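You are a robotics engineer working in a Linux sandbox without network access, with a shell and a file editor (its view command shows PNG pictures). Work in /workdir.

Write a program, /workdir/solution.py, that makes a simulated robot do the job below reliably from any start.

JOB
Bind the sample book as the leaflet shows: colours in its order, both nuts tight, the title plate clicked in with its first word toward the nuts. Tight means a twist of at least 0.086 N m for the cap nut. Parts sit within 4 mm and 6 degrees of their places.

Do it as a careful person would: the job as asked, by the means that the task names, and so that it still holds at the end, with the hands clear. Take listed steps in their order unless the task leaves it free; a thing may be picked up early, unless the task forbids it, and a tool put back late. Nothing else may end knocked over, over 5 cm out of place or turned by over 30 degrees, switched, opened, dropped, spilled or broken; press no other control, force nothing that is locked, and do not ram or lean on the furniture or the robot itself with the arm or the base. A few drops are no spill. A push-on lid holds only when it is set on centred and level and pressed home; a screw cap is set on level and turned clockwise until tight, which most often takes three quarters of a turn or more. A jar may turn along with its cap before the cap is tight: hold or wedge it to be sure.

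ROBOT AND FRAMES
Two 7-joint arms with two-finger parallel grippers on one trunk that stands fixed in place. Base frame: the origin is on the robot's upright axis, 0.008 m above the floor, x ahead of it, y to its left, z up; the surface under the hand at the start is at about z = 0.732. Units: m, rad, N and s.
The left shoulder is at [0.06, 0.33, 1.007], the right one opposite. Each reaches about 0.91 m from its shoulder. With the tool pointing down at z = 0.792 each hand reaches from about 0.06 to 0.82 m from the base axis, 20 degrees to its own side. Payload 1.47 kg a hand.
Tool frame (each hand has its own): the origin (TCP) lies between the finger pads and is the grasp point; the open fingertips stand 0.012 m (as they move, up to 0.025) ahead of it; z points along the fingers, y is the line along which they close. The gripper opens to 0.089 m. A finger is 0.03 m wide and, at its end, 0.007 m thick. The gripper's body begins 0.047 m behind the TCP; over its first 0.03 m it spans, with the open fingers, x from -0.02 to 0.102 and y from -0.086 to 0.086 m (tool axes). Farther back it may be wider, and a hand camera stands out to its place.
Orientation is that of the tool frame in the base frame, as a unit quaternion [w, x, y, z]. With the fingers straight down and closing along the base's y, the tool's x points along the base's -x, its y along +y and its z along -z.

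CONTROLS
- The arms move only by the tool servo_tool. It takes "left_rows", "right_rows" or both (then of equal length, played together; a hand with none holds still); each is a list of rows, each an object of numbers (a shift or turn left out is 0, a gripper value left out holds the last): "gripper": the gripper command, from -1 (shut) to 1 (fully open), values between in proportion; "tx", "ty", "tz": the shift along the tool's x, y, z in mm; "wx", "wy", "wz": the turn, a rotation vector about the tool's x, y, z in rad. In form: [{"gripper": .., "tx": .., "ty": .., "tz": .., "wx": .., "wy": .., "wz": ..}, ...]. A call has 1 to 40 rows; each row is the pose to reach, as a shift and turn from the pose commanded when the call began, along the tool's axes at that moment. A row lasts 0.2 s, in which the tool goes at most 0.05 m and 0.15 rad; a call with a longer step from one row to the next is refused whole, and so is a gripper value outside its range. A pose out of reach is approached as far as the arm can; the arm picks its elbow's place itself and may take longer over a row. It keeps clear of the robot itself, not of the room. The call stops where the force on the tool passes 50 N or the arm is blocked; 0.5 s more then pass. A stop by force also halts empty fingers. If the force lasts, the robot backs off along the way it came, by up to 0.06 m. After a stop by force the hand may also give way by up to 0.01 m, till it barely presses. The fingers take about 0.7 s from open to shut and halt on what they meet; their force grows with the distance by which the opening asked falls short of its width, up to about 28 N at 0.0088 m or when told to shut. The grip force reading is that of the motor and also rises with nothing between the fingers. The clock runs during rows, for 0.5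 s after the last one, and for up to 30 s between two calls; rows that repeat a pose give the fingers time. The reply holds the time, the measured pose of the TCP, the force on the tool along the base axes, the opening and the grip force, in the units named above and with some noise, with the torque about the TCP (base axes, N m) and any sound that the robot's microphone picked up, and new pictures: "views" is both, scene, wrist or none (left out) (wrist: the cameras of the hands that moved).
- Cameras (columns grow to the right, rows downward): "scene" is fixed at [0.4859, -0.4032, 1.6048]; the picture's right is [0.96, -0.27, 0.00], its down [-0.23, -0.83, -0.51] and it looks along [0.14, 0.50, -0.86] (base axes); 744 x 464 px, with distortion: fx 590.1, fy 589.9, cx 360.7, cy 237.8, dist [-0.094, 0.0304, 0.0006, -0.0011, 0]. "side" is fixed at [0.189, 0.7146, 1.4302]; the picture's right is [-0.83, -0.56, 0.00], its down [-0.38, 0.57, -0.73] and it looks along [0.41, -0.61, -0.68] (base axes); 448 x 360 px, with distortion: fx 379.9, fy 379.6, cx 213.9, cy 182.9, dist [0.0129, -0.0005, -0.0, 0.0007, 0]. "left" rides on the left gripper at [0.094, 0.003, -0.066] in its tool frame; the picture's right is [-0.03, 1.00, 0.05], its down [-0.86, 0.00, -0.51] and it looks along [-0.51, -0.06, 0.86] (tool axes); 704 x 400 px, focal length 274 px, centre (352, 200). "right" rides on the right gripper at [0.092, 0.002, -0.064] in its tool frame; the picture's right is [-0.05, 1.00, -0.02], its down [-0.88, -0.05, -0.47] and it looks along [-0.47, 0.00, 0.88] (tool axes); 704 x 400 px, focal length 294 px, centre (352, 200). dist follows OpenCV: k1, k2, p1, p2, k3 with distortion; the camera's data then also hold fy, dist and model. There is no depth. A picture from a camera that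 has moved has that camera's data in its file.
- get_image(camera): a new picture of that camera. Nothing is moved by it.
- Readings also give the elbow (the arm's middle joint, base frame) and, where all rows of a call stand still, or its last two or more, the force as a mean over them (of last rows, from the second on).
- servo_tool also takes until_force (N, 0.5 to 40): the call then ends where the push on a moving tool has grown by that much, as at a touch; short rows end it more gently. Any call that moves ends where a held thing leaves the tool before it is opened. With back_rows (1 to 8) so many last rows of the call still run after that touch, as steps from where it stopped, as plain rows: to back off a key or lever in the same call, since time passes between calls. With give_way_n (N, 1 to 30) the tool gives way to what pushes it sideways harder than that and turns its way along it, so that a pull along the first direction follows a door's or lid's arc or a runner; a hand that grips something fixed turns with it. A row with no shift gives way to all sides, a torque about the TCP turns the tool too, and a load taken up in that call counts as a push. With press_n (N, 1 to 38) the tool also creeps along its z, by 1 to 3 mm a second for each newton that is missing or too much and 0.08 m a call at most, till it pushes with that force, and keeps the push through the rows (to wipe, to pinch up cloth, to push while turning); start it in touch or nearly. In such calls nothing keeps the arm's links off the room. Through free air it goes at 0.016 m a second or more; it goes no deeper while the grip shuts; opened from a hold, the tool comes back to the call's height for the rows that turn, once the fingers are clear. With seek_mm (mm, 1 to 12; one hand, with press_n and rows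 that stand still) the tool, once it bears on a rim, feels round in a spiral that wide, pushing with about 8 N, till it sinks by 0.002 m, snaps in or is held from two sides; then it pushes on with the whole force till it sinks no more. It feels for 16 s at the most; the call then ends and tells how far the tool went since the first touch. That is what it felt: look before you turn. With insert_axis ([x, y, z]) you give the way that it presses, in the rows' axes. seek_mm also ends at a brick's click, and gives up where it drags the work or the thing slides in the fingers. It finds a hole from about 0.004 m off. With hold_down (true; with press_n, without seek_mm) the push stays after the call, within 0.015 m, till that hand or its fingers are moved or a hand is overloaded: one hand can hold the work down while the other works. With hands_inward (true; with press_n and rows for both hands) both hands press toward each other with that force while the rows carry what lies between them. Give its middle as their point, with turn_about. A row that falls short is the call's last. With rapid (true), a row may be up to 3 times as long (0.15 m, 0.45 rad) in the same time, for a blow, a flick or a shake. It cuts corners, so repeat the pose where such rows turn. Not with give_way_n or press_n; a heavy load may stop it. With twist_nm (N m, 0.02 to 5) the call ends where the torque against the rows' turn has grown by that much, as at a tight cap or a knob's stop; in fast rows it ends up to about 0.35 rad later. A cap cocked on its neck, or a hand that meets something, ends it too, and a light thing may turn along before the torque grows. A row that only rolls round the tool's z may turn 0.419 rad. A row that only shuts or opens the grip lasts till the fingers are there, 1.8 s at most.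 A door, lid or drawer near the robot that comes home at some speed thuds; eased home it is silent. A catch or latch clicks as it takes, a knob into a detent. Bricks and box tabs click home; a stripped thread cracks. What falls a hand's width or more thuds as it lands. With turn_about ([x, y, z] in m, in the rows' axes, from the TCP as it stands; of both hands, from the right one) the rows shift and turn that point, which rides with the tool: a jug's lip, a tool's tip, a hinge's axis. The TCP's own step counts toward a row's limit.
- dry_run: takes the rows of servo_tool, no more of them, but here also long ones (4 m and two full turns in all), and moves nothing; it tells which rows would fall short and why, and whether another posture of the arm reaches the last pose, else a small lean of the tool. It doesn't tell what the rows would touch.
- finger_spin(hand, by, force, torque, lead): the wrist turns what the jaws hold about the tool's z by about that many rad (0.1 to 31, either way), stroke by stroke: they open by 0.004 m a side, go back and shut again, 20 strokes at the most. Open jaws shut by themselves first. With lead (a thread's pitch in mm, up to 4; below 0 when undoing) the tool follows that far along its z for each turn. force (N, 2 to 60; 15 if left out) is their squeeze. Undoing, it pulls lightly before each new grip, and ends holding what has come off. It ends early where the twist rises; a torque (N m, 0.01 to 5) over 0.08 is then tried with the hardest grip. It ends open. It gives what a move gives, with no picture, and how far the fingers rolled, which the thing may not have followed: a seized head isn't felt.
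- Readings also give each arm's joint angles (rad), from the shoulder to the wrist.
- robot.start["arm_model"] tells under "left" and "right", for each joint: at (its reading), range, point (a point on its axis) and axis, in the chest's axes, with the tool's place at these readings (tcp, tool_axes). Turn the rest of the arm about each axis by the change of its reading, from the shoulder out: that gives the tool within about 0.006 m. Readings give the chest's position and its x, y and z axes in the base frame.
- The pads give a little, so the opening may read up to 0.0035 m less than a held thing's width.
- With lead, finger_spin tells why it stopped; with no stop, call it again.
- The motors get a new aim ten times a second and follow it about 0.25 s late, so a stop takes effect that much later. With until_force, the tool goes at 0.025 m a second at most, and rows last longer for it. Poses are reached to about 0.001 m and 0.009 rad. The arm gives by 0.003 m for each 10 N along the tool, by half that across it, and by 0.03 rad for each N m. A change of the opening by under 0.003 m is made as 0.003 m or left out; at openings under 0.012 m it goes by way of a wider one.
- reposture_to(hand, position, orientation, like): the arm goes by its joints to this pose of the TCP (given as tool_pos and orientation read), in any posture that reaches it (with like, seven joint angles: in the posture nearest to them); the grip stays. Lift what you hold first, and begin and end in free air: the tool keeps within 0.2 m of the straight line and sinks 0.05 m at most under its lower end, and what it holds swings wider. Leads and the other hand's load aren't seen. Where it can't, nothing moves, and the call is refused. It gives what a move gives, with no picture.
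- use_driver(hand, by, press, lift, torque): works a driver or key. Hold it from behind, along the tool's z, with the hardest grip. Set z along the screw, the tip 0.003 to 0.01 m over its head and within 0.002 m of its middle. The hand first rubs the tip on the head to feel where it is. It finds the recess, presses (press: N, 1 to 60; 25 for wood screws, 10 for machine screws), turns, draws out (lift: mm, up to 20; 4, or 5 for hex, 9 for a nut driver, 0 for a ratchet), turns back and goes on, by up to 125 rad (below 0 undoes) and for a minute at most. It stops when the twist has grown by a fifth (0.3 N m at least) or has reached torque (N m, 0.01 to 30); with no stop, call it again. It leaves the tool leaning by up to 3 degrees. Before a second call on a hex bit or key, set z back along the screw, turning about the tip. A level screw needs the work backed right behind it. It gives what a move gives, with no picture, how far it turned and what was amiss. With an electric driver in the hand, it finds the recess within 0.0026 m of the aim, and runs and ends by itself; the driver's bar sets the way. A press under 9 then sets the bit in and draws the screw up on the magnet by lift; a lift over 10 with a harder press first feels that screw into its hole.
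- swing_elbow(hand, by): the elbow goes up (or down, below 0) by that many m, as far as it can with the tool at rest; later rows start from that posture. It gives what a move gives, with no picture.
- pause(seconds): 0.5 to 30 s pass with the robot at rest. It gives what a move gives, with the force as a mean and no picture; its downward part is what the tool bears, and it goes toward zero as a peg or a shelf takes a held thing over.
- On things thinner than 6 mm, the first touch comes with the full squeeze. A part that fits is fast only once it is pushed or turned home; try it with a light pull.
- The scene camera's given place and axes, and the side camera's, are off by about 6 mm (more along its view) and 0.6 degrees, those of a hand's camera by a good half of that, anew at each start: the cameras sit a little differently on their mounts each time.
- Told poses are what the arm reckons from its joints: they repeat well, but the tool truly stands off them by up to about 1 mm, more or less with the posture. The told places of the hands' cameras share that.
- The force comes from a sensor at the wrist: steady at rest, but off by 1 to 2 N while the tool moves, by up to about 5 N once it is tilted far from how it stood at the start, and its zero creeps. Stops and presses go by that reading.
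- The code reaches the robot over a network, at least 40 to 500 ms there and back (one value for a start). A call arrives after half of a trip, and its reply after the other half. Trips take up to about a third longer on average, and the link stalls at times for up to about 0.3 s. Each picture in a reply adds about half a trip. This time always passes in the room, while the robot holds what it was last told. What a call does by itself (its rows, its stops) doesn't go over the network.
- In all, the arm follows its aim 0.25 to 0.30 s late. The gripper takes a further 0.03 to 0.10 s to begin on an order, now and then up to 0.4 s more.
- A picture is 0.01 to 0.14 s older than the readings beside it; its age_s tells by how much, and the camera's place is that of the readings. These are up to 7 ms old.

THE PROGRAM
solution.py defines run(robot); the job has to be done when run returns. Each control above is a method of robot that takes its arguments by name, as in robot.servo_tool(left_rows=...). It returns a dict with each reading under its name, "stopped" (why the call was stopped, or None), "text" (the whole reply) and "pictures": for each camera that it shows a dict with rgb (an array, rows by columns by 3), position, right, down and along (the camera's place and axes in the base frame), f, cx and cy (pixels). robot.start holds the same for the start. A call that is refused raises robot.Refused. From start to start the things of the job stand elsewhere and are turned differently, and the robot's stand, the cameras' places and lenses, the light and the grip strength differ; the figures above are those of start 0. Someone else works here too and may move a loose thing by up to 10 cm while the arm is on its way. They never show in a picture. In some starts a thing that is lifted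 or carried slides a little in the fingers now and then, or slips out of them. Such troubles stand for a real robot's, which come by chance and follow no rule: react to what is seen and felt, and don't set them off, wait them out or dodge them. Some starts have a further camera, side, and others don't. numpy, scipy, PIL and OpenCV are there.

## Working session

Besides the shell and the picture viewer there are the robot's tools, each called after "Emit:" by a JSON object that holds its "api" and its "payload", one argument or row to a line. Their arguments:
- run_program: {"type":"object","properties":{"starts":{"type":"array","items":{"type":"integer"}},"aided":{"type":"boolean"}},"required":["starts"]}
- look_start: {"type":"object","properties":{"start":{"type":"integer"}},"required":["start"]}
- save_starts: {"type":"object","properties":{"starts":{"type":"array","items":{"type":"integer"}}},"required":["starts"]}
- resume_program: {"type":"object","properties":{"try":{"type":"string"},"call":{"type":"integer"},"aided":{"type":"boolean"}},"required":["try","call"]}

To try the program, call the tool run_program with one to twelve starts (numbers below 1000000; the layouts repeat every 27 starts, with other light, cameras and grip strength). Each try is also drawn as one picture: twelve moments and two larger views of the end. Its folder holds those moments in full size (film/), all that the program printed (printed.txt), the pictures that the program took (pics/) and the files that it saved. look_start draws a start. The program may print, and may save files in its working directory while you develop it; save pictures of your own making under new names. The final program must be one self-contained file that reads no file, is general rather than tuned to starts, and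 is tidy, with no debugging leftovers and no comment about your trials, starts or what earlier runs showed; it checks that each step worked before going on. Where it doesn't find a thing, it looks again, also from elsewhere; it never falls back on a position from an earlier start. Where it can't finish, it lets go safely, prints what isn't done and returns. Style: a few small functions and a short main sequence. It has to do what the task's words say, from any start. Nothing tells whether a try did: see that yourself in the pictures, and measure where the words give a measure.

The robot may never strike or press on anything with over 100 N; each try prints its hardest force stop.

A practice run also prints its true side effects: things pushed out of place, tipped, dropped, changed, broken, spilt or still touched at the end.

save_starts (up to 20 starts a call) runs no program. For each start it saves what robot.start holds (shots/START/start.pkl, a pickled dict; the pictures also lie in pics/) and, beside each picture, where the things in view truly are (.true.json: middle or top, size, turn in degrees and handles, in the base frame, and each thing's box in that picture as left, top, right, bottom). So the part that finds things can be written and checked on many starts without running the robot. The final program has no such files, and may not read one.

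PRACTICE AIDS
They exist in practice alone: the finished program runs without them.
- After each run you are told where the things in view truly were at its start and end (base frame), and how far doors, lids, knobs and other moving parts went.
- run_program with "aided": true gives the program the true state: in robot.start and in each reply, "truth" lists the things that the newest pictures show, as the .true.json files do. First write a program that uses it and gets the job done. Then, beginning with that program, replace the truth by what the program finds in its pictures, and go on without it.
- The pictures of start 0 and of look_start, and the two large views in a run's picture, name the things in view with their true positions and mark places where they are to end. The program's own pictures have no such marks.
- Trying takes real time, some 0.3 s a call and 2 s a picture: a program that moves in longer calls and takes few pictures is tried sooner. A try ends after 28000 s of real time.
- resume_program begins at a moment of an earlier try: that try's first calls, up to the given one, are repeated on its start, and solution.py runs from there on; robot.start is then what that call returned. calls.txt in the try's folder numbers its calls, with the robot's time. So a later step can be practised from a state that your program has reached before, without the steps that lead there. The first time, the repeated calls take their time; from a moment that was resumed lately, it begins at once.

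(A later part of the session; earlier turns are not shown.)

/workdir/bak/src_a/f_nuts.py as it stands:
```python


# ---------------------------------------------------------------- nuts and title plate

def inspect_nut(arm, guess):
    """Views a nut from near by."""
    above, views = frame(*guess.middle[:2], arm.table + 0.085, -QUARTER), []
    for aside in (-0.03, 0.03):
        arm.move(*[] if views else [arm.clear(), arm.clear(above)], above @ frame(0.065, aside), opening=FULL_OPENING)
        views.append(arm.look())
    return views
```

```bash
cd /workdir && cat src/d_arm.py
```

```text
# ---------------------------------------------------------------- arms

class Arm:
    """One arm with its gripper and camera."""

    def __init__(self, robot, side):
        self.robot, self.side, self.reply = robot, side, robot.start
        self.sign = 1 if side == "left" else -1
        self.shoulder = np.array([0.06, 0.33 * self.sign])
        self.camera_error = np.eye(4)
        self.table = NOMINAL_TABLE  # its height as this arm reckons it
        self.held = None  # the part in the fingers, placed in the hand's frame
        self.source = None  # the pose in which the hand took it
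        self.loose = []  # the parts last seen on this arm's side
        self.pull = None  # where and by how much its board has to be pushed back
        self.aim = self.pose

    @property
    def pose(self):
        tool = frame(*self.reply[self.side + "_tool_pos"])
        tool[:3, :3] = Rotation.from_quat(np.roll(self.reply[self.side + "_orientation"], -1)).as_matrix()
        return tool @ TURNED_OVER

    @property
    def opening(self):
        return self.reply[self.side + "_width"]

    @property
    def gripping(self):
        return self.reply[self.side + "_finger_force"] > 1.0 and self.opening > 0.004

    def look(self):
        return View(self.robot.get_image(camera=self.side)["pictures"][self.side], self)

    def clear(self, pose=None):
        """The pose, by default the present one, raised to where the hand is clear of everything."""
        pose = self.aim if pose is None else pose
        return raised(pose, max(self.table + TRAVEL - pose[2, 3], 0))

    def wrist(self, pose):
        """About how far the wrist is turned from its middle at this pose."""
        x, y = self.shoulder - pose[:2, 3]
        return wrapped(coordinates(pose)[3] - np.arctan2(y, x))

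    def way(self, start, goal, step):
        """Poses from start to goal that turn the way round which the wrist allows."""
        a, b = coordinates(start), coordinates(goal)
        turn = self.wrist(goal) - self.wrist(start)
        b[3] = a[3] + turn + wrapped(b[3] - a[3] - turn)
        count = int(max(norm((b - a)[:3]) / step, np.abs(b - a)[3:].sum() / 0.145)) + 1
        return [frame(*c) for c in np.linspace(a, b, count + 1)[1:]]

    def servo(self, poses, opening=None, **options):
        """Plays the poses as rows; tells whether they ran without a stop."""
        for first in range(0, len(poses), 40):
            chunk, rows = poses[first:first + 40], []
            for pose in chunk:
                step = TURNED_OVER @ inv(self.aim) @ pose @ TURNED_OVER
                values = np.r_[step[:3, 3] / MM, Rotation.from_matrix(step[:3, :3]).as_rotvec()]
                rows.append(dict(zip(("tx", "ty", "tz", "wx", "wy", "wz"), values.tolist())))
            if opening is not None:
                rows[0]["gripper"] = float(np.clip(2 * opening / FULL_OPENING - 1, -1, 1))
            self.reply = self.robot.servo_tool(**{self.side + "_rows": rows}, **options)
            if self.reply["stopped"]:
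                self.aim = self.pose
                return False
            self.aim = chunk[-1]
        return True

    def move(self, *goals, opening=None):
        """Goes through free air by way of the goals."""
        poses = [self.aim]
        for goal in goals:
            poses += self.way(poses[-1], goal, 0.04)
        ran = self.servo(poses[1:] + poses[-1:] * 2, opening)
        miss = coordinates(inv(goals[-1]) @ self.pose)
        if norm(miss[:3]) > 0.0018 or norm(miss[3:]) > 0.015:
            self.aim = self.pose
        if not ran or norm(miss[:3]) > 0.012 or norm(miss[3:]) > 0.06:
            raise Trouble(f"the {self.side} arm fell short ({self.reply['stopped'] or 'out of reach'})")

    def feel(self, goal, force, step=0.002):
        """Goes toward the goal till it touches; tells how far short of it the hand stays."""
        self.servo(self.way(self.aim, goal, step), until_force=force)
        return norm(self.pose[:3, 3] - goal[:3, 3])

    def settle(self, goal):
        """Comes down to the goal again and again, each time aiming off by what the joints' friction cost."""
        aim = goal
        for _ in range(4):
            self.move(frame(0.003, 0.003, 0.008) @ aim @ frame(yaw=0.02), raised(aim, 0.003), aim)
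            miss = coordinates(inv(self.pose) @ goal)
            print('   settle', np.round(miss * 1000, 1), file=DBG)
            if norm(miss[:2]) < 0.35 * MM and abs(miss[3]) < 0.004:
                return
            aim = aim @ frame(*0.8 * miss[:4])

    def set_fingers(self, opening):
        self.servo([self.aim] * 2, opening)

    def reposture(self, pose, like):
        turn = np.roll(Rotation.from_matrix((pose @ TURNED_OVER)[:3, :3]).as_quat(), 1)
        self.reply = self.robot.reposture_to(hand=self.side, position=pose[:3, 3].tolist(),
                                             orientation=turn.tolist(), like=like)
        self.aim = pose
```

```bash
cd /workdir && cat src/e_job.py
```

```text
# ---------------------------------------------------------------- finding things

@dataclass
class Bench:
    """The two arms, and what is known of the things in front of them."""
    left: Arm
    right: Arm
    unit: float = MM
    book: Part = None
    printed: np.ndarray = None  # the leaves' colours as the leaflet shows them
    cloths: np.ndarray = None  # the real leaves' colours in that order


def lookouts(arm):
    """The poses from which an arm's camera covers its side of the table, the likeliest first."""
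    ys, z = ((0.4, 0.29, 0.18, 0.07, -0.04), 0.96) if arm.side == "left" else ((-0.27, -0.18, -0.09, 0.0), 0.92)
    return [[frame(x, y, z + higher, arm.sign * QUARTER) for y in ys]
            for x, higher in ((0.6, 0.0), (0.5, 0.0), (0.56, 0.04))]


def rest(arm):
    pose = frame(0.55, 0.3 * arm.sign, 0.92, arm.sign * QUARTER)
    if not np.allclose(arm.aim, pose):
        arm.move(arm.clear(), pose)


def sightings(bench, view, kind, height):
    """The loose parts in a view that are of this kind or look much like it."""
    if kind in ("leaf", "front cover"):
        parts = flat_parts(view, [Part(name, frame(z=height), bench.unit) for name in ("leaf", "front cover")])
    elif kind in ("spacer", "brass strip"):
        parts = [replace(part, kind="brass strip", pose=raised(part.pose, -MM)) if brassy(part.colour) else part
                 for part in flat_parts(view, [Part("spacer", frame(z=height), bench.unit)])]
    else:
        parts = (likely_nuts if kind == "nut" else title_plates)(view, height, bench.unit)
    return [part for part in parts if bench.book.gap(part.middle) > 0]


def survey(bench, arm, kind, poses):
    """Looks from the poses and notes each loose part once."""
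    parts = []
    for pose in poses:
        arm.move(arm.clear(), pose, opening=FULL_OPENING)
        parts += sightings(bench, arm.look(), kind, arm.table + 0.01)
    arm.loose = []
    for part in sorted(parts, key=lambda part: (part.kind != "brass strip", -part.quality)):
        if all(norm((part.middle - other.middle)[:2]) > 0.015 for other in arm.loose):
            arm.loose.append(part)
    print('survey', arm.side, [(p.kind[:2], round(p.quality, 2)) for p in arm.loose], file=DBG)


def take_stock(bench, arm, kinds):
    for poses in lookouts(arm):
        survey(bench, arm, kinds[0], poses)
        if sorted(part.kind for part in arm.loose) == sorted(kinds):
            return
    raise Trouble(f"not all parts on the {arm.side} are to be seen")


def read_leaflet(arm):
    """The leaves' colours in the order of the leaflet's steps."""
    for x, y in ((0.65, 0.08), (0.6, -0.02), (0.6, 0.2)):
        arm.reposture(frame(x, y, 1.06, pitch=-0.73), LOOKING_AHEAD)
        arm.set_fingers(0.0)
        view = arm.look()
        leaflet = find_leaflet(view, arm.table)
        print('leaflet', round(leaflet.quality, 2), file=DBG)
        if leaflet.quality > 0.65:
            arm.reposture(lookouts(arm)[0][0], ELBOW_UP)
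            return leaflet_colours(view, leaflet)
    raise Trouble("the leaflet is not to be seen")


def match_colours(printed, parts):
    """The real leaves' colours, put in the order of the printed ones."""
    cloths = np.array([part.colour for part in parts if part.kind == "leaf"])
    balanced = cloths / cloths.mean(0) * printed.mean(0)
    return cloths[linear_sum_assignment(((tint(printed)[:, None] - tint(balanced)) ** 2).sum(2))[1]]


def back_covers(arm, book):
    """Searches round the place where the book was, and yields what looks like it."""
    for x, y in ((0, 0), (0.06, 0.06), (0, -0.06)):
        arm.move(arm.clear(), frame(*book.middle[:2] + (x, y + 0.03 * arm.sign), arm.table + 0.21, arm.sign * QUARTER))
        yield from flat_parts(arm.look(), [book], 0.5)


def find_back_cover(arm):
    for poses in lookouts(arm):
        for pose in poses[2:] + [poses[-1] @ frame(pitch=0.25)] + poses[:2]:
            arm.move(pose, opening=FULL_OPENING)
            view = arm.look()
            for unit in (1.0 * MM, 1.04 * MM, 0.96 * MM):
                models = [Part(kind, frame(z=arm.table), unit) for kind in ("back cover", "front cover", "leaf")]
                for part in flat_parts(view, models):
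                    if part.kind == "back cover":
                        return part
    raise Trouble("the back cover is not to be seen")


def calibrate(arm, cover):
    """Touches the back cover and views it from three sides: that gives its size and the camera's true place."""
    x, y = arm.shoulder - cover.middle[:2]
    above, views = frame(*cover.middle[:2], arm.table, np.arctan2(y, x)), []
    for turn, aside, height in ((-1.4, 0, 0.1), (0, -0.08, 0.115), (0, 0, 0.19), (0, 0.08, 0.115), (1.4, 0, 0.1)):
        arm.move(above @ frame(0, aside, height, turn * arm.sign), opening=FULL_OPENING)
        views.append(arm.look())
    seen = flat_parts(views[2], [cover])
    if not seen:
        raise Trouble("the back cover is not where it was")
    cover = min(seen, key=lambda part: norm(part.middle - cover.middle))
    touch = raised(handy(arm, cover.pose @ frame(0.055)), arm.table - cover.pose[2, 3] + fingertip(0.0))
    arm.move(raised(touch, 0.085), opening=0.0)
    arm.move(raised(touch, 0.025))
    if arm.feel(raised(touch, -0.02), 2.0, step=0.0012) < 0.002:
        raise Trouble("no back cover is to be felt")
    arm.table = arm.pose[2, 3] - fingertip(0.0) - cover.height * cover.unit
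    arm.move(arm.clear())
    middle = views[2].point(views[2].pixels(cover.middle), arm.table)
    cover.unit *= (views[2].pose[2, 3] - arm.table) / (views[2].pose[2, 3] - cover.pose[2, 3])
    cover.pose = frame(*(middle - cover.middle)) @ cover.pose
    for reach in (10, 5, 2):
        cover = fit(views, cover, (5 * MM, 5 * MM, 0, 0.05, 0, 0), reach, calibrating=True)
    print('calib', arm.side, round(arm.table, 4), np.round(coordinates(arm.camera_error) * 1000, 1), round(cover.unit * 1000, 4), round(cover.quality, 2), np.round(cover.middle, 4), file=DBG)
    if cover.quality < SURE:
        raise Trouble(f"the {arm.side} camera's views of the back cover disagree")
    return cover


def inspect_flat(bench, arm, guess):
    """What lies where a flat part is thought to be."""
    arm.move(arm.clear(), arm.clear(grip_on(arm, guess)), opening=opening_for(guess) + 0.03 * (guess.kind == "title plate"))
    parts = sightings(bench, arm.look(), guess.kind, guess.pose[2, 3])
    return [part for part in parts if norm((part.middle - guess.middle)[:2]) < 0.03]


def close_up(arm, nut, aside):
    pose = frame(*nut.middle[:2], arm.table + 0.085, -QUARTER) @ frame(0.06, aside, pitch=0.15)
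    arm.move(arm.clear(), arm.clear(pose), pose, opening=FULL_OPENING)
    return arm.look()


def inspect_nut(bench, arm, guess):
    """What stands or lies where a nut is thought to be."""
    views = [close_up(arm, guess, -0.03)]
    near = [nut for nut in sightings(bench, views[0], "nut", arm.table + 0.01) if norm(nut.middle - guess.middle) < 0.025]
    if not near:
        return []
    guess = best(near)
    views.append(close_up(arm, guess, 0.03))
    middles = [views[0].point(views[0].pixels(guess.middle), arm.table + height) for height in (0.007, 0.015)]
    for attitudes, enough in ((ON_ITS_HEAD, 0.8), (STANDING, 0.9), (ON_ITS_SIDE, 0.55)):
        nut = nut_at(views, middles, bench.unit, attitudes)
        nut = best([nut, fit(views, nut, (MM, MM, MM, 0, 0, 0), reach=1.5)])
        print('  nut', len(attitudes), np.round(nut.middle - [0, 0, arm.table], 4), np.round(nut.pose[:3, 2], 2), round(nut.quality, 2), file=DBG)
        if nut.quality > enough:
            return [nut]
    return []


def find(bench, arm, kind, number=None):
    """Looks closely at a loose part: where it was last seen, and else all over the table."""
    def wanted(part):
        right_colour = part.kind != "leaf" or norm(tint(bench.cloths) - tint(part.colour), axis=1).argmin() == number
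        return part.kind == kind and right_colour and norm(part.middle[:2] - arm.shoulder) < UPRIGHT_REACH + 0.02

    for poses in [None] + lookouts(arm):
        if poses:
            survey(bench, arm, kind, poses)
        for guess in filter(wanted, arm.loose):
            arm.loose = [part for part in arm.loose if part is not guess]
            for part in filter(wanted, (inspect_nut if kind == "nut" else inspect_flat)(bench, arm, guess)):
                print('found', kind, number, np.round(part.middle, 4), round(np.degrees(coordinates(part.pose)[3]), 1), round(part.quality, 2), file=DBG)
                return part
    raise Trouble(f"no {kind} is to be seen")


# ---------------------------------------------------------------- handling

def grip_width(part):
    return 2 * part.unit * (POSTS[1] + POST_RADIUS if part.kind == "back cover" else SLABS[part.kind][2])


def opening_for(part):
    return grip_width(part) + 0.0075


def grip_on(arm, part):
    """The place of the fingertips on a part's underside, turned as suits the wrist."""
    if part.kind in ("leaf", "front cover"):
        return part.pose @ frame(42 * part.unit)
    return handy(arm, part.pose)


def handy(arm, pose):
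    """The pose or its half turn, whichever suits the wrist better."""
    return min(pose, pose @ frame(yaw=np.pi), key=lambda pose: abs(arm.wrist(pose) + arm.sign * 0.9))


def grasp(arm, part, tips, lift=0.06):
    """Takes the part with the fingertips at this place, or as near as what it lies on lets them, and lifts it."""
    width, opening = grip_width(part), opening_for(part)
    goal, growth = tips @ frame(z=fingertip(width)), fingertip(width) - fingertip(opening)
    arm.move(arm.clear(goal), raised(goal, 0.03), raised(goal, 0.015), opening=opening)
    if not arm.servo(arm.way(arm.aim, goal, 0.003), until_force=2.5):
        if arm.pose[2, 3] - fingertip(opening) > max(part.middle[2], tips[2, 3]) + 0.0015:
            raise Trouble(f"the fingers met something beside the {part.kind}")
        arm.move(raised(arm.pose, growth))
    for _ in range(3):
        if not arm.gripping:
            arm.set_fingers(width - 0.009)
    print('  grasp', np.round(coordinates(inv(arm.pose) @ part.pose) * 1000, 1), round(arm.opening - width, 4), arm.reply[arm.side + '_finger_force'], arm.reply[arm.side + '_force'], file=DBG)
    x, _, z, yaw, pitch, _ = coordinates(inv(arm.pose) @ part.pose)
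    arm.held, arm.source = replace(part, pose=frame(x, 0, z, QUARTER * round(yaw / QUARTER), pitch)), arm.aim
    if not arm.gripping or arm.opening > width + 0.0035:
        raise Trouble(f"the fingers did not close on the {part.kind}")
    arm.move(raised(arm.aim, 0.01), raised(arm.aim, lift))


def release(arm):
    """Opens the fingers a little and draws the hand up."""
    arm.set_fingers(opening_for(arm.held) + 0.0015)
    arm.held = None
    arm.move(raised(arm.aim, 0.01), arm.clear())


def set_down(arm, pose):
    """Lowers the hand to this pose, or till what it holds bears, and lets go."""
    if norm((arm.aim - pose)[:3, 3]) > 0.005:
        arm.move(arm.clear(), arm.clear(pose), raised(pose, 0.025))
        arm.feel(raised(pose, -MM), 2.5, 0.004)
    release(arm)


def clutter(view, pose, xs, ys):
    """The share of a level patch that is hidden or shows edges."""
    points = grid(pose, np.arange(*xs, MM), np.arange(*ys, MM))
    return np.mean((np.abs(edge_field(view, points)) > 0.5) | ~view.shows(points))


def bring_back_cover(arm, cover):
    """Carries the back cover, low and by its posts, to bare table where both hands work well."""
    arm.move(frame(0.44, 0.0, 0.98, QUARTER), opening=FULL_OPENING)
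    view = arm.look()
    places = [frame(x, y, arm.table, QUARTER) for x in (0.39, 0.37, 0.42, 0.45) for y in (-0.02, -0.05, 0.01)]
    place = min(places, key=lambda pose: round(clutter(view, pose, (-0.025, 0.13), (-0.045, 0.045)), 2))
    arm.move(arm.clear(handy(arm, cover.pose @ frame(0.05))))
    cover = fit([arm.look()], cover, ON_THE_TABLE)
    if cover.quality < SURE:
        raise Trouble("the back cover is not where it was")
    inward = arm.shoulder - cover.pose[:2, 3]
    lean = 0.3 * inward @ cover.pose[:2, 0] if norm(inward) > UPRIGHT_REACH - 0.01 else 0.0
    grasp(arm, cover, handy(arm, cover.pose @ frame(z=0.012, pitch=lean)), lift=0.03)
    goal = place @ inv(arm.held.pose)
    arm.move(raised(goal, 0.03), raised(goal, 0.015))
    arm.feel(goal, 2.5, 0.004)
    release(arm)
    return locate_book(arm, replace(cover, pose=place))[0]


def drag(arm, place, shift):
    """Slides a board along x by pressing the shut fingers on it; tells how far it went."""
    touch = raised(place, fingertip(0.0))
    arm.move(arm.clear(), arm.clear(touch), opening=0.0)
    arm.move(raised(touch, 0.028))
    if not 0.003 < arm.feel(touch, 3.0) < 0.014:
        raise Trouble("the fingers did not come down on bare board")
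    start = arm.pose
    arm.servo([start] * 4 + arm.way(start, frame(shift) @ start, 0.006), press_n=12.0)
    print('drag', shift, np.round(coordinates(inv(start) @ arm.pose) * 1000, 1), arm.reply[arm.side + '_force'], arm.reply['stopped'], file=DBG)
    arm.aim = arm.pose
    went = arm.pose[0, 3] - start[0, 3]
    arm.servo(arm.way(arm.aim, frame(-0.003 * np.sign(shift), 0, 0.005) @ arm.aim, 0.002) + [raised(arm.aim, 0.04)] * 2)
    print('drag', np.round(coordinates(inv(arm.aim) @ arm.pose) * 1000, 1), arm.reply[arm.side + '_force'], arm.reply['stopped'], file=DBG)
    arm.aim = arm.pose
    arm.move(arm.clear())
    return went


def pull_board(arm):
    """Draws an arm's board nearer if parts on it lie out of reach."""
    middles = np.array([part.middle[:2] for part in arm.loose])
    x, y = (middles - arm.shoulder).T
    excess = np.max(x - np.sqrt(UPRIGHT_REACH ** 2 - y ** 2))
    if excess < 0.005:
        return
    spots = grid(frame(*middles.mean(0), arm.table), np.arange(-0.04, 0.01, MM), np.arange(-0.02, 0.02, MM)).reshape(-1, 3)
    footprint = grid(np.eye(4), np.linspace(-0.01, 0.01, 5), np.linspace(-0.015, 0.015, 7)).reshape(-1, 3)
    room = np.min([part.gap(spots[:, None] + footprint) for part in arm.loose], (0, 2))
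    place = frame(*spots[room.argmax()], arm.sign * QUARTER)
    print('room', room.max(), file=DBG)
    went = drag(arm, place, -excess - 0.01)
    arm.pull = frame(went) @ place, -went
    arm.loose = [replace(part, pose=frame(went) @ part.pose) for part in arm.loose]


def return_board(bench, arm):
    if arm.pull:
        drag(arm, *arm.pull)


def sight_book(book, views):
    """The book as it lies in these views, or None if it is not about where it was."""
    book = replace(book, pose=raised(book.pose, views[0].arm.table - book.pose[2, 3]))
    book = refit(views, book, ON_THE_TABLE, SURE, [frame(x * MM, y * MM) for x in (-5, 0, 5) for y in (-5, 0, 5)])
    print('  book', len(views), np.round(coordinates(book.pose)[:4] * 1000, 1), round(book.quality, 2), file=DBG)
    return book if book.quality > 0.55 else None


def views_from_both_sides(arm, pose):
    """Two views of a place on the book; the one from the robot's side keeps well within the table's edge."""
    views = []
    for aside in (-0.07, 0.045):
        arm.move(arm.clear(), arm.clear(pose @ frame(0, aside * arm.sign)))
        views.append(arm.look())
    return views


def locate_book(arm, book):
    """Views the book's posts from both sides, after a search if it has moved; gives the book and the views."""
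    for place in chain([book], back_covers(arm, book)):
        views = views_from_both_sides(arm, place.pose @ frame(0.04 * arm.sign, yaw=0 if arm.side == "left" else np.pi))
        found = sight_book(place, views)
        if found:
            return found, views
    raise Trouble("the book is not to be seen")


def view_book(bench, arm):
    bench.book, views = locate_book(arm, bench.book)
    return views


def check_hold(arm, view):
    """Sees just how the part sits in the fingers; tells how far it has shifted."""
    part = arm.held
    if not arm.gripping:
        raise Trouble(f"the {part.kind} has slipped out of the fingers")
    pivot = inv(part.pose) @ frame(z=part.pose[2, 3])
    pitches, spread = ([0], NUT_IN_THE_FINGERS) if part.kind == "nut" else ([-0.12, 0, 0.12], IN_THE_FINGERS)
    slips = [pivot @ frame(x * MM, pitch=pitch) @ inv(pivot) for x in range(-8, 9, 4) for pitch in pitches]
    arm.held = refit([view.from_hand()], part, spread, 0.65, slips)
    print('  held', np.round(coordinates(arm.held.pose) * 1000, 1), round(arm.held.quality, 2), file=DBG)
    if arm.held.quality < 0.5 or arm.held.pose[2, 2] < np.cos(0.15):
        raise Trouble(f"the {part.kind} has turned in the fingers")
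    return norm((arm.held.pose - part.pose)[:3, 3])


def line_up(arm, pose):
    """Brings the part in the fingers to this pose, and again if it is then seen to have shifted."""
    for _ in range(3):
        arm.settle(pose @ inv(arm.held.pose))
        if check_hold(arm, arm.look()) < 0.8 * MM:
            return


def slip_on(arm, depth):
    """Lowers a hole over a post's tip, circling a little if it catches."""
    goal = raised(arm.aim, -depth)
    if arm.servo(arm.way(arm.aim, goal, 0.0015), until_force=1.5):
        return True
    print('  caught', round((arm.pose - goal)[2, 3] * 1000, 1), file=DBG)
    circles = [frame(0.0013 * np.cos(k * np.pi / 4), 0.0013 * np.sin(k * np.pi / 4), -k * MM / 8) @ arm.aim for k in range(25)]
    return arm.servo(circles + arm.way(raised(arm.aim, -0.003), goal, MM), until_force=7.0)


def thread(bench, arm, kind, number=None):
    """Fetches a part and lowers it over both posts onto the book."""
    part = find(bench, arm, kind, number)
    tips = grip_on(arm, part)
    if arm is bench.right:
        part.pose = tips @ frame(yaw=np.pi)
    grasp(arm, part, raised(tips, -0.0035))
    check_hold(arm, view_book(bench, arm)[-1])
    book = bench.book
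    line_up(arm, raised(book.pose, POST_TOP * book.unit + 0.003))
    if not slip_on(arm, 0.011) or check_hold(arm, arm.look()) > 0.003:
        raise Trouble(f"the {kind} did not go over the posts")
    drop = (arm.pose @ arm.held.pose - book.pose)[2, 3] - book.height * book.unit - 0.0035
    short = arm.feel(raised(arm.aim, -max(drop, 0)), 4.0, 0.004)
    print('  thread', kind, round(short, 4), arm.reply[arm.side + '_force'], arm.reply['time_s'], file=DBG)
    if short > 0.004:
        raise Trouble(f"the {kind} sticks on the posts")
    release(arm)
    book = replace(book, layers=(*book.layers, kind))
    bench.book = sight_book(book, [arm.look()]) or locate_book(arm, book)[0]
```

```bash
cd /workdir && cat src/f_nuts.py src/g_main.py; cat devtail.py
```

```text
# ---------------------------------------------------------------- nuts

def nut_grip(arm, nut):
    """The middle of a nut, turned so that the fingers have room and can tip it toward standing."""
    view = close_up(arm, nut, 0.0)

    def cost(pose):
        crowding = max(clutter(view, pose, (-0.017, 0.017), ys) for ys in ((-0.021, -0.011), (0.011, 0.021)))
        return 3 * crowding + norm(pose[:3, 0] + nut.pose[:3, 2]) + 0.01 * abs(arm.wrist(pose) - 1)

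    poses = [frame(*nut.middle, yaw) for yaw in np.radians(np.arange(0, 360, 10))]
    return min((pose for pose in poses if -2.6 < arm.wrist(pose) < 2.9), key=cost)


def tip_over(arm, nut):
    """Takes a nut, and sets it down on bare table turned nearly a quarter about the fingers' closing line."""
    arm.move(arm.clear(), frame(0.45, -0.25, 0.92, -QUARTER))
    view = arm.look()
    spots = [frame(x, y, arm.table, -0.7) for x in (0.42, 0.38) for y in (-0.2, -0.24, -0.16)]
    spot = min(spots, key=lambda pose: round(clutter(view, pose, (-0.03, 0.06), (-0.03, 0.03)), 2))
    tips = frame(-0.007, 0, -0.004)
    grasp(arm, nut, nut_grip(arm, nut) @ frame(pitch=-0.15) @ tips)
    set_down(arm, spot @ frame(z=0.008, pitch=1.1) @ tips @ frame(z=fingertip(grip_width(nut))))
    arm.loose = [replace(nut, pose=spot)]


def fetch_nut(bench, arm):
    """Takes a nut, open end down; one that lies otherwise is stood up first."""
    for _ in range(6):
        nut = find(bench, arm, "nut")
        if nut.pose[2, 2] > 0.7:
            nut.pose = raised(nut_grip(arm, nut), -nut.unit * NUT_TOP / 2)
            return grasp(arm, nut, raised(nut.pose, 0.003))
        tip_over(arm, nut)
    raise Trouble("a nut will not stand")


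def hold_book(bench):
    """Bears down on the book's free end with the left hand, which leans away from the posts."""
    arm, book = bench.left, bench.book
    spot = book.pose @ frame(106 * book.unit, 0, book.height * book.unit + 0.003, QUARTER, 0, 0.95) @ frame(z=fingertip(0.0))
    arm.move(arm.clear(), arm.clear(spot), opening=0.0)
    arm.move(raised(spot, 0.02))
    if arm.feel(raised(spot, -0.01), 2.0) < 0.002:
        raise Trouble("the left hand did not come down on the book")
    arm.move(raised(arm.aim, -0.0025))
    rep(arm, 'hold')


def on_post(book, y, z):
    """A place on a post, turned so that the wrist has most of its clockwise travel before it."""
    return frame(*apply(book.pose, np.multiply((0, y, z), book.unit)), -1.0)


def spin(arm, angle):
    """Turns the nut between the fingers on, by this angle at most; tells whether it is tight."""
    arm.reply = arm.robot.finger_spin(hand=arm.side, by=angle, lead=float(np.copysign(THREAD_PITCH, angle)), torque=TIGHT)
    arm.aim = arm.pose
    rep(arm, 'spin %s' % arm.reply['fingers rolled'])
    return "torque asked" in (arm.reply["stopped"] or "")


def screw_on(bench, arm):
    """Fetches a nut, starts it on the next post and runs it down."""
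    fetch_nut(bench, arm)
    view_book(bench, arm)
    hold_book(bench)
    check_hold(arm, view_book(bench, arm)[-1])
    book = bench.book
    tip = on_post(book, POSTS[book.nuts], POST_TOP)
    line_up(arm, raised(tip, 0.003))
    slip_on(arm, 0.005)
    arm.feel(raised(arm.aim, -0.005), 2.0)
    rep(arm, 'on')
    arm.servo([arm.aim @ frame(yaw=-0.2 * k) for k in range(1, 19)], press_n=3.0)
    arm.aim = arm.pose
    print('  sunk', (tip - arm.pose @ arm.held.pose)[:3, 3], file=DBG)
    if not (arm.gripping and 0.002 < (tip - arm.pose @ arm.held.pose)[2, 3] < 0.0075):
        raise Trouble("the nut did not start on its post")
    if spin(arm, 15.0):
        spin(arm, -arm.reply["fingers rolled"] - 8)
        raise Trouble("the nut jammed on its thread")
    arm.held, book.nuts = None, book.nuts + 1
    any(spin(arm, 25.0) for _ in range(3))


def tighten(bench, arm):
    """Goes over the nuts in turn till neither yields any more: each eases as the other is drawn up."""
    view_book(bench, arm)
    hold_book(bench)
    firm = 0
    for y in POSTS * 3:
        view_book(bench, arm)
        grip = raised(on_post(bench.book, y, bench.book.height + 3.5), fingertip(0.015))
        arm.move(arm.clear(grip), opening=0.024)
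        arm.settle(raised(grip, 0.012))
        if arm.feel(raised(arm.aim, -0.012), 3.0, 0.003) > 0.004:
            raise Trouble("the fingers did not get round the nut")
        firm = firm + 1 if spin(arm, 25.0) and arm.reply["fingers rolled"] < 0.3 else 0
        if firm == 2:
            return
    raise Trouble("the nuts do not stay tight")


# ---------------------------------------------------------------- title plate

def view_title(bench, arm):
    return views_from_both_sides(arm, bench.book.pose @ frame(0.045, yaw=np.pi))


def title_seat(book, views):
    """The title plate's place: the floor of its frame on the front cover, which the tight nuts cant a little."""
    level = book.pose @ frame(*np.multiply((FRAME_MIDDLE, 0, book.height - SLABS["brass strip"][3]), book.unit))
    poses = [level @ frame(z=0.06 * cant, pitch=-cant) for cant in (0, 0.025, 0.05, 0.075)]
    seat = best(fit(views, Part("title frame", pose, book.unit), (MM, MM, MM, 0.02, 0.02, 0.005), 2) for pose in poses)
    print('  seat', np.round(coordinates(inv(level) @ seat.pose) * 1000, 1), round(seat.quality, 2), file=DBG)
    return seat.pose if seat.quality > 0.9 else poses[2]


def title_on_book(views, seat, unit):
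    """The title plate if it lies on the front cover, else None."""
    guesses = [seat @ frame(x * MM, 0, TITLE_UNPRESSED) for x in (-3, 0, 3)]
    for view in views:
        for plate in title_plates(view, seat[2, 3], unit):
            place = frame(*view.point(view.pixels(plate.middle), guesses[1][2, 3]), coordinates(plate.pose)[3])
            x, y, _, yaw, _, _ = coordinates(inv(seat) @ place)
            guesses += [seat @ frame(x, y, TITLE_UNPRESSED, yaw)] * bool(abs(x) < 0.05 and abs(y) < 0.025)
    plates = [fit(views, Part("title plate", pose, unit), (2 * MM, MM, MM, 0.03, 0.02, 0.02)) for pose in guesses]
    plates = [turned for plate in plates if plate.quality > 0.7 for turned in reading_along_x(views[0], plate)]
    return best(plates) if plates else None


def lay_title(bench, arm):
    """Lays the title plate on its frame, first word toward the nuts; gives its place there."""
    view_book(bench, arm)
    views = view_title(bench, arm)
    plate = title_on_book(views, title_seat(bench.book, views), bench.unit) or find(bench, arm, "title plate")
    grasp(arm, plate, raised(grip_on(arm, plate), -0.002))
    check_hold(arm, view_book(bench, arm)[-1])
    seat = title_seat(bench.book, view_title(bench, arm))
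    line_up(arm, seat @ frame(z=0.008))
    arm.feel(raised(arm.aim, -0.008), 2.0, MM)
    release(arm)
    return seat


def press_title(arm, plate, seat, force):
    """Slides the plate over its seat with the fingertips, and presses it down; tells whether it snapped."""
    x, y, _, yaw, _, _ = coordinates(inv(seat) @ plate.pose)
    middle = handy(arm, seat) @ frame(z=TITLE_UNPRESSED + plate.height * plate.unit + fingertip(0.0))
    touch = seat @ frame(x, y, 0, yaw) @ inv(seat) @ middle
    arm.move(arm.clear(touch), opening=0.0)
    arm.move(touch @ frame(z=0.008))
    arm.feel(touch @ frame(z=-0.015), 2.5, MM)
    arm.move(arm.aim @ inv(touch) @ middle)
    arm.feel(arm.aim @ frame(z=-0.025), force, MM)
    rep(arm, 'press %s' % arm.reply.get('heard'))
    snapped = "snap" in arm.reply.get("heard", "")
    arm.move(middle @ frame(z=0.02), arm.clear())
    return snapped


def click_in_title(bench, arm):
    seat = lay_title(bench, arm)
    for force in (28.0, 35.0, 40.0):
        plate = title_on_book(view_title(bench, arm), seat, bench.unit)
        if not plate:
            raise Trouble("the title plate is not on the book")
        x, y, z, yaw, _, _ = coordinates(inv(seat) @ plate.pose)
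        print('  laid', np.round(coordinates(inv(seat) @ plate.pose) * 1000, 1), round(plate.quality, 2), file=DBG)
        if np.hypot(x, y) > 0.006 or abs(yaw) > 0.1:
            raise Trouble("the title plate lies askew")
        if press_title(arm, plate, seat, force):
            plate = title_on_book(view_title(bench, arm), seat, bench.unit); print('  laid', plate and np.round(coordinates(inv(seat) @ plate.pose) * 1000, 1), plate and round(plate.quality, 2), file=DBG)
            return
    raise Trouble("the title plate did not snap in")


# ---------------------------------------------------------------- the job

def study_leaflet(bench, arm):
    bench.right.reposture(frame(0.58, -0.3, 0.97, -QUARTER), ELBOW_UP)
    bench.printed = read_leaflet(arm)


def lay_out_back_cover(bench, arm):
    bench.book = bring_back_cover(arm, calibrate(arm, find_back_cover(arm)))
    bench.unit, bench.right.table = bench.book.unit, arm.table


def gather_leaves(bench, arm):
    take_stock(bench, arm, ["leaf"] * LEAF_COUNT + ["front cover"])
    bench.cloths = match_colours(bench.printed, arm.loose)
    pull_board(arm)


def gather_spacers(bench, arm):
    bench.book = calibrate(arm, bench.book)
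    take_stock(bench, arm, ["spacer"] * LEAF_COUNT + ["brass strip"])
    pull_board(arm)


def withdraw(arm):
    """Puts back whatever the hand still holds, and takes it clear."""
    for _ in range(3):
        try:
            if arm.held and arm.gripping:
                set_down(arm, arm.source)
            arm.held = None
            return rest(arm)
        except (Trouble, arm.robot.Refused) as trouble:
            print(f"withdrawing: {trouble}")


def attempt(bench, name, step, arm, *details):
    """Tries a step a few times; tells whether it worked."""
    for _ in range(4):
        print('==', name, arm.reply['time_s'], len(arm.robot.log), file=DBG)
        try:
            step(bench, arm, *details)
            return True
        except (Trouble, arm.robot.Refused) as trouble:
            print(f"{name}: {trouble}")
            print(f"!! {name}: {trouble}", len(arm.robot.log), file=DBG)
        finally:
            withdraw(bench.right)
            withdraw(bench.left)
    return False


def plan(left, right):
    steps = [("reading the leaflet", study_leaflet, left), ("back cover", lay_out_back_cover, left),
             ("finding the leaves", gather_leaves, left), ("finding the spacers", gather_spacers, right)]
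    for number in range(LEAF_COUNT):
        steps += [(f"leaf {number + 1}", thread, left, "leaf", number), (f"spacer {number + 1}", thread, right, "spacer")]
    return steps + [("front cover", thread, left, "front cover"), ("brass strip", thread, right, "brass strip"),
                    ("pushing back the leaves' board", return_board, left), ("pushing back the spacers' board", return_board, right),
                    ("first nut", screw_on, right), ("second nut", screw_on, right), ("tightening the nuts", tighten, right),
                    ("title plate", click_in_title, right)]


def run(robot):
    bench = Bench(Arm(robot, "left"), Arm(robot, "right"))
    steps = plan(bench.left, bench.right)
    while steps and attempt(bench, *steps[0]):
        steps.pop(0)
    undone = [name for name, step, *details in steps if not (step is return_board and attempt(bench, name, step, *details))]
    print("Not done: " + ", ".join(undone) if undone else "The book is bound.")

import pickle, traceback, io
DBG=io.StringIO(); np.set_printoptions(suppress=True,linewidth=200)
def rep(a,t=''): print(t,np.round(coordinates(a.pose)*1000,1).tolist(),a.reply[a.side+'_force'],a.reply[a.side+'_wrist_torque'][2],a.opening,a.reply[a.side+'_finger_force'],(a.reply['stopped'] or '')[:170],file=DBG)
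class Rec:
    def __init__(s,r): s._r=r; s.start=r.start; s.Refused=r.Refused; s.log=[('start',{},s.slim(r.start))]
    def slim(s,o): return {k:({c:{a:b for a,b in p.items() if a!='rgb'} for c,p in v.items()} if k=='pictures' else v) for k,v in o.items()}
    def __getattr__(s,n):
        def f(**k):
            try: o=getattr(s._r,n)(**k)
            except s._r.Refused as e: s.log.append((n,k,{'refused':str(e)})); raise
            s.log.append((n,k,s.slim(o))); return o
        return f
_run=run
def run(robot):
    r=Rec(robot)
    try: _run(r)
    except Exception as e: print(repr(e)[:200],[(f.name,f.lineno) for f in traceback.extract_tb(e.__traceback__)][1:])
    finally: open('dbg.txt','w').write(DBG.getvalue()); pickle.dump(r.log,open('log.pkl','wb'))
```

```bash
cd /workdir && for f in d.sh ed.py off.py cache.py tl.py hv.py pv.py t1.py t2.py restore.py state.py calls.py; do echo "--- $f"; cat $f; done; ls runs | tail -30; nproc
```

```text
--- d.sh
#!/bin/bash
# d.sh [dir] [pattern]
d=${1:-$(ls -d runs/* | tail -1)}; [ -d "$d" ] || d=$(ls -d runs/*_start$1 | tail -1)
grep -E "${2:-.}" $d/dbg.txt | grep -v settle | sed 's/stopped in row.*/STOP/; s/the twist at the wrist rose to the torque asked for/TIGHT/; s/np.float32//g' | tr -s ' ' | cut -c1-${3:-200}
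--- ed.py
def sub(f,a,b):
    f='/workdir/src/'+f; s=open(f).read(); assert s.count(a)==1,(f,s.count(a),a[:60]); open(f,'w').write(s.replace(a,b))
def func(f,name,new):
    """replaces a top-level function"""
    import re
    f='/workdir/src/'+f; s=open(f).read(); m=re.search(r'^def '+name+r'\(.*?(?=^\S|\Z)',s,re.S|re.M); assert m,name
    tail=m.group(0)[len(m.group(0).rstrip()):]
    open(f,'w').write(s[:m.start()]+(new.strip()+tail if new.strip() else '')+s[m.end():])
--- off.py
# offline helpers
import glob, pickle, types, numpy as np, cv2, sys, time
from PIL import Image
import util
from util import save, grid as tile, truth
def module(*extra):
    src=''.join(open(f).read() for f in sorted(glob.glob('/workdir/src/*.py'))+list(extra))
    open('/tmp/sol.py','w').write(src); sys.path.insert(0,'/tmp'); import sol; return sol
def folder(run,start): return glob.glob(f'/workdir/runs/{run:03d}_start{start}')[0] if run is not None else sorted(glob.glob(f'/workdir/runs/*_start{start}'))[-1]
def log(d):
    L=pickle.load(open(d+'/log.pkl','rb'))
    files=sorted([f for f in glob.glob(d+'/pics/*.png') if int(f.split('/')[-1].split('_')[0])>0],key=lambda f:int(f.split('/')[-1].split('_')[0])); k=0
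    files=files[len(files)-sum(len(o.get('pictures',{})) for n,a,o in L[1:]):]
    for n,a,o in L[1:]:
        for c,p in o.get('pictures',{}).items():
            assert c in files[k]; p['file']=files[k]; k+=1
    return L
def views(S,d,which=None):
    L=log(d); r=types.SimpleNamespace(start=L[0][2]); arms={s:S.Arm(r,s) for s in ('left','right')}; out=[]
    for n,a,o in L[1:]:
        if 'left_tool_pos' in o:
            for A in arms.values(): A.reply=o
        for c,p in o.get('pictures',{}).items():
            out.append(S.View(dict(p,rgb=np.array(Image.open(p['file']).convert('RGB'))),arms[c]) if which is None or len(out) in which else None)
    return out
def img(v): return (v.rgb*255).astype(np.uint8)
SURV=[(8,0),(8,1)]+[(9,s) for s in (2,8,10,12,14,17,24,25)]
def facts(s):
    b=[t for t in truth(s%27) if t['name']=='back cover'][0]; return b['foot_top_z'][0],b['size'][0]/0.127
def over(S,v,parts,k=1.0,im=None,text=True):
    im=cv2.resize(img(v),None,fx=k,fy=k,interpolation=cv2.INTER_CUBIC) if im is None else im
    for p in parts:
        P=S.visible_edges(v,p)[0]
        if not len(P): continue
        u=(S.projected(v,p,P)[0]+0.5)*k-0.5
        for q in np.round(u).astype(int): cv2.circle(im,tuple(q.tolist()),1 if k>1.5 else 0,(0,255,255) if p.quality>0.5 else (255,0,255),-1)
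        if text: cv2.putText(im,'%s %.2f'%(p.kind[:2],p.quality),tuple((u.mean(0)-[25,0]).astype(int).tolist()),0,0.45,(255,0,0),1)
    return im
def zoom(S,v,parts,size=390,pad=10,text=''):
    U=[S.projected(v,p,P)[0] for p in parts for P in [S.visible_edges(v,p)[0]] if len(P)]
    if not U: return np.zeros((size,size,3),np.uint8)
    u=np.vstack(U); lo=u.min(0)-pad; hi=u.max(0)+pad; s=size/(hi-lo).max(); lo=(lo+hi)/2-size/s/2
    im=cv2.warpAffine(img(v),np.array([[s,0,-lo[0]*s],[0,s,-lo[1]*s]]),(size,size),flags=cv2.INTER_CUBIC)
    for k,u in enumerate(U):
        for q in np.round((u-lo)*s).astype(int): cv2.circle(im,tuple(q.tolist()),1,[(0,255,255),(255,0,255)][k%2],-1)
    cv2.putText(im,text+' '+' '.join('%.2f'%p.quality for p in parts),(3,14),0,0.5,(255,0,0),1)
    return im
class End(BaseException): pass
def replay(d,src=None,hook=None):
    """runs the run's own program (or src) on its log; returns module, list of (caller, call no, views, guess, result)"""
    import importlib.util, io
    L=log(d); spec=importlib.util.spec_from_file_location('rp',src or d+'/solution.py'); S=importlib.util.module_from_spec(spec); sys.modules['rp']=S; spec.loader.exec_module(S)
    class R:
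        start=L[0][2]; i=0; log=property(lambda s:[0]*(s.i+1))
        class Refused(Exception): pass
        def __getattr__(s,n):
            def f(**k):
                s.i+=1
                if s.i>=len(L) or L[s.i][0]!=n: print('replay ends at',s.i,'of',len(L)); raise End
                o=L[s.i][2]
                if 'refused' in o: raise s.Refused(o['refused'])
                return dict(o,pictures={c:dict(p,rgb=np.array(Image.open(p['file']).convert('RGB'))) for c,p in o.get('pictures',{}).items()})
            return f
    r=R(); F=[]; fit=S.fit; look=S.Arm.look; S.V={}
    def fit2(views,part,*a,**k):
        o=fit(views,part,*a,**k); f=sys._getframe(1); names=[]
        while f and len(names)<5: names.append(f.f_code.co_name); f=f.f_back
        F.append((' '.join(names),r.i,views,S.replace(part),S.replace(o))); return o
    def look2(a): v=look(a); S.V[r.i]=v; return v
    S.fit=fit2; S.Arm.look=look2; S.DBG=io.StringIO()
    if hook: hook(S)
    try: getattr(S,'_run',S.run)(r)
    except End: pass
    except S.Trouble as e: print('trouble',e)
    S.fit=fit
    return S,F
--- cache.py
# python cache.py run : replays every start of the run and keeps the fits (with views) in /tmp/fits_run_start.pkl
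import io,contextlib,os
from off import *
def light(v): return dict(file=v.file,side=v.arm.side,hand=v.hand,opening=v.opening,held=v.held and vars(v.held),told=v.told,focal=v.focal,middle=v.middle,err=v.arm.camera_error,table=v.arm.table)
def build(d):
    def hook(S):
        init=S.View.__init__
        def i2(v,p,a): init(v,p,a); v.file=p['file']
        S.View.__init__=i2
    with contextlib.redirect_stdout(io.StringIO()): S,F=replay(d,hook=hook)
    pickle.dump(([(n,i,[light(v) for v in vs],vars(g),vars(o)) for n,i,vs,g,o in F],{i:light(v) for i,v in S.V.items()}),open(d+'/fits.pkl','wb'))
def view(S,l):
    v=S.View.__new__(S.View); v.arm=types.SimpleNamespace(camera_error=l['err'],table=l['table'],side=l['side'],sign=1 if l['side']=='left' else -1)
    v.hand,v.opening,v.told,v.focal,v.middle=l['hand'],l['opening'],l['told'],l['focal'],l['middle']; v.held=l['held'] and S.Part(**l['held'])
    v.rgb=cv2.GaussianBlur(np.asarray(Image.open(l['file']).convert('RGB'),np.float32)/255,(0,0),0.6); v.lab=cv2.cvtColor(v.rgb,cv2.COLOR_RGB2Lab); return v
def fits(run,start): return pickle.load(open(folder(run,start)+'/fits.pkl','rb'))
def starts(run): return [int(d.split('start')[1]) for d in sorted(glob.glob(f'/workdir/runs/{run:03d}_*'))]
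if __name__=='__main__':
    for d in sys.argv[1:]: build(d)
--- tl.py
import sys,glob,re,numpy as np
for d in sorted(glob.glob(f'runs/{int(sys.argv[1]):03d}_*')):
    t=open(d+'/dbg.txt').read().split('== title')[1:]
    for a in t:
        out=[]
        for m in re.finditer(r'(grasp|held|laid) \[(.*?)\] (\S+)|press (\S+)',a):
            if m.group(4): out.append(m.group(4)); continue
            v=np.array(m.group(2).split(),float); out.append(m.group(1)[0]+('R' if abs(v[3])>2000 else '')+' %.1f %.1f %.1f p%d'%(*v[:3],v[4])+(' q'+m.group(3) if m.group(1)=='laid' else ''))
        if out: print(d[-2:],' | '.join(out))
--- hv.py
# python hv.py run start:call ... : last fit at these calls
from cache import *
S=module(); ims=[]; run=int(sys.argv[1])
for a in sys.argv[2:]:
    s,c=map(int,a.split(':')); F,V=fits(run,s); n,i,vs,g,o=[f for f in F if f[1]<=c][-1]
    for l in vs[-1:]: ims.append(zoom(S,view(S,l),[S.Part(**o)],size=320,pad=15,text=f'{s}:{i}')[50:-50])
save('a',tile(ims,4))
--- pv.py
# python pv.py run half_mm start:call:x,y,z ... : crop round a point
from cache import *
S=module(); ims=[]; run=int(sys.argv[1]); h=float(sys.argv[2])/1000
for a in sys.argv[3:]:
    s,c,p=a.split(':'); F,V=fits(run,int(s)); c=max(i for i in V if i<=int(c)); v=view(S,V[c]); p=np.array(eval(p))
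    u=v.pixels(p); r=h*v.focal/np.linalg.norm(p-v.pose[:3,3]); k=107/r
    im=cv2.warpAffine(img(v),np.array([[k,0,107-u[0]*k],[0,k,107-u[1]*k]]),(214,214),flags=cv2.INTER_CUBIC)
    cv2.putText(im,f'{s}:{c}',(3,14),0,0.5,(255,0,0),1); ims.append(im)
save('a',tile(ims,6))
--- t1.py

_plan=plan
def plan(l,r): return _plan(l,r)[:3]
--- t2.py

def run(robot):
    bench,left,right=restore(robot); left.aim=left.pose; right.aim=right.pose; bench.book.nuts=1
    for st in plan(left,right)[-3:]:
        if not attempt(bench,*st): break
--- restore.py

def restore(robot):
    left, right = Arm(robot, "left"), Arm(robot, "right")
    bench = Bench(left, right)
    left.sign = 1
    left.shoulder = np.array([0.06, 0.33])
    left.camera_error = np.array([[ 0.999985,  0.004727, -0.00273 ,  0.001976],       [-0.004741,  0.999975, -0.005247,  0.00112 ],       [ 0.002706,  0.00526 ,  0.999983, -0.007761],       [ 0.      ,  0.      ,  0.      ,  1.      ]])
    left.table = np.float64(0.7498413601349979)
    left.held = None
    left.source = np.array([[ 0.152453, -0.988311,  0.      ,  0.658203],       [ 0.988311,  0.152453,  0.      ,  0.431498],       [-0.      ,  0.      ,  1.      ,  0.785571],       [ 0.      ,  0.      ,  0.      ,  1.      ]])
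    left.loose = []
    left.pull = None
    left.aim = np.array([[ 0.  , -1.  ,  0.  ,  0.55],       [ 1.  ,  0.  ,  0.  ,  0.3 ],       [-0.  ,  0.  ,  1.  ,  0.92],       [ 0.  ,  0.  ,  0.  ,  1.  ]])
    right.sign = -1
    right.shoulder = np.array([ 0.06, -0.33])
    right.camera_error = np.array([[ 0.999977,  0.0052  , -0.004428, -0.001992],       [-0.005242,  0.99994 , -0.009656,  0.002977],       [ 0.004377,  0.009679,  0.999944,  0.001822],       [ 0.      ,  0.      ,  0.      ,  1.      ]])
    right.table = np.float64(0.7503465110954332)
    right.held = None
    right.source = np.array([[ 0.283801,  0.958883,  0.      ,  0.701705],       [-0.958883,  0.283801, -0.      , -0.208592],       [-0.      ,  0.      ,  1.      ,  0.783236],       [ 0.      ,  0.      ,  0.      ,  1.      ]])
    right.loose = []
    right.pull = (np.array([[ 0.      ,  1.      ,  0.      ,  0.661945],       [-1.      ,  0.      ,  0.      , -0.130254],       [ 0.      ,  0.      ,  1.      ,  0.750347],       [ 0.      ,  0.      ,  0.      ,  1.      ]]), np.float64(0.013000000000000012))
    right.aim = np.array([[ 0.  ,  1.  ,  0.  ,  0.55],       [-1.  ,  0.  , -0.  , -0.3 ],       [-0.  ,  0.  ,  1.  ,  0.92],       [ 0.  ,  0.  ,  0.  ,  1.  ]])
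    bench.unit = np.float64(0.0010287421332014425)
    bench.book = Part(kind='back cover', pose=np.array([[-0.038769, -0.999248,  0.      ,  0.390185],       [ 0.999248, -0.038769,  0.      , -0.016485],       [ 0.      ,  0.      ,  1.      ,  0.750347],       [ 0.      ,  0.      ,  0.      ,  1.      ]]), unit=np.float64(0.0010275500594106144), quality=np.float32(0.6954707), colour=np.array([0.449714, 0.324015, 0.263693]), layers=('leaf', 'spacer', 'leaf', 'spacer', 'leaf', 'spacer', 'leaf', 'spacer', 'leaf', 'spacer', 'leaf', 'spacer', 'leaf', 'spacer', 'front cover', 'brass strip'), nuts=0)
    bench.printed = np.array([[0.236751, 0.443027, 0.268809],       [0.63304 , 0.20082 , 0.198898],       [0.220659, 0.302281, 0.609466],       [0.859703, 0.7117  , 0.170941],       [0.421815, 0.243692, 0.550321],       [0.902096, 0.436519, 0.169084],       [0.203612, 0.202126, 0.200621]])
    bench.cloths = np.array([[0.236541, 0.448211, 0.260706],       [0.74486 , 0.24279 , 0.213546],       [0.254749, 0.333882, 0.630984],       [0.885687, 0.738764, 0.149512],       [0.457352, 0.248937, 0.539591],       [0.802253, 0.389555, 0.111999],       [0.277263, 0.261924, 0.248919]])
    return bench, left, right
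--- state.py
# python state.py runs/dir call > restore.py : code that rebuilds the bench as it was when that call had returned
import sys,io,contextlib
from off import *
d,call=sys.argv[1],int(sys.argv[2]); G={}
def hook(S):
    init=S.Bench.__init__
    def i2(b,*a,**k):
        init(b,*a,**k); G['b']=b; r=b.left.robot; T=type(r); ga=T.__getattr__
        def g(s,n):
            if s.i>=call: raise End
            return ga(s,n)
        T.__getattr__=g
    S.Bench.__init__=i2
with contextlib.redirect_stdout(io.StringIO()): S,F=replay(d,hook=hook)
np.set_printoptions(precision=6,suppress=True,linewidth=10**6); b=G['b']
R=lambda x:repr(x).replace('\n','').replace('array(','np.array(').replace(', dtype=float32','')
print('\ndef restore(robot):\n    left, right = Arm(robot, "left"), Arm(robot, "right")\n    bench = Bench(left, right)')
for a in (b.left,b.right):
    for k,v in vars(a).items():
        if k not in ('robot','reply','side'): print(f'    {a.side}.{k} = {R(v)}')
for k,v in vars(b).items():
    if k not in ('left','right'): print(f'    bench.{k} = {R(v)}')
print('    return bench, left, right')
--- calls.py
import sys,pickle,glob,numpy as np
d=sorted(glob.glob(f'/workdir/runs/*_start{sys.argv[1]}'))[-1] if sys.argv[1].isdigit() else sys.argv[1]
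L=pickle.load(open(d+'/log.pkl','rb')); a=int(sys.argv[2]); b=int(sys.argv[3]) if len(sys.argv)>3 else None
for i,(n,k,o) in list(enumerate(L))[a:b]:
    h=k.get('hand') or k.get('camera') or ('left' if 'left_rows' in k else 'right')
    if 'refused' in o: print(i,n,o); continue
    if h+'_tool_pos' not in o: print(i,n,h); continue
    tail=o['text'].split('chest axes')[1].split('\n',1)[1:] if 'chest axes' in o['text'] else ''
    print(i,n[:5],h[0],o['time_s'],len(k.get(h+'_rows',[])),{a:b for a,b in k.items() if 'rows' not in a and a not in('hand','like','orientation','position')} or '',o[h+'_tool_pos'],o[h+'_force'],o[h+'_width'],o[h+'_finger_force'],(o['stopped'] or '')[:60],' '.join(tail).replace('\n',' ')[:int(sys.argv[4]) if len(sys.argv)>4 else 0])
026_start1
027_start1
028_start1
028_start3
029_start1
029_start12
029_start13
030_start1
031_start1
032_start0
032_start10
032_start24
032_start25
033_start24
034_start24
035_start10
035_start25
036_start25
037_start40
037_start41
037_start42
037_start43
037_start44
037_start45
037_start46
037_start47
037_start48
037_start49
037_start50
037_start64
2
```

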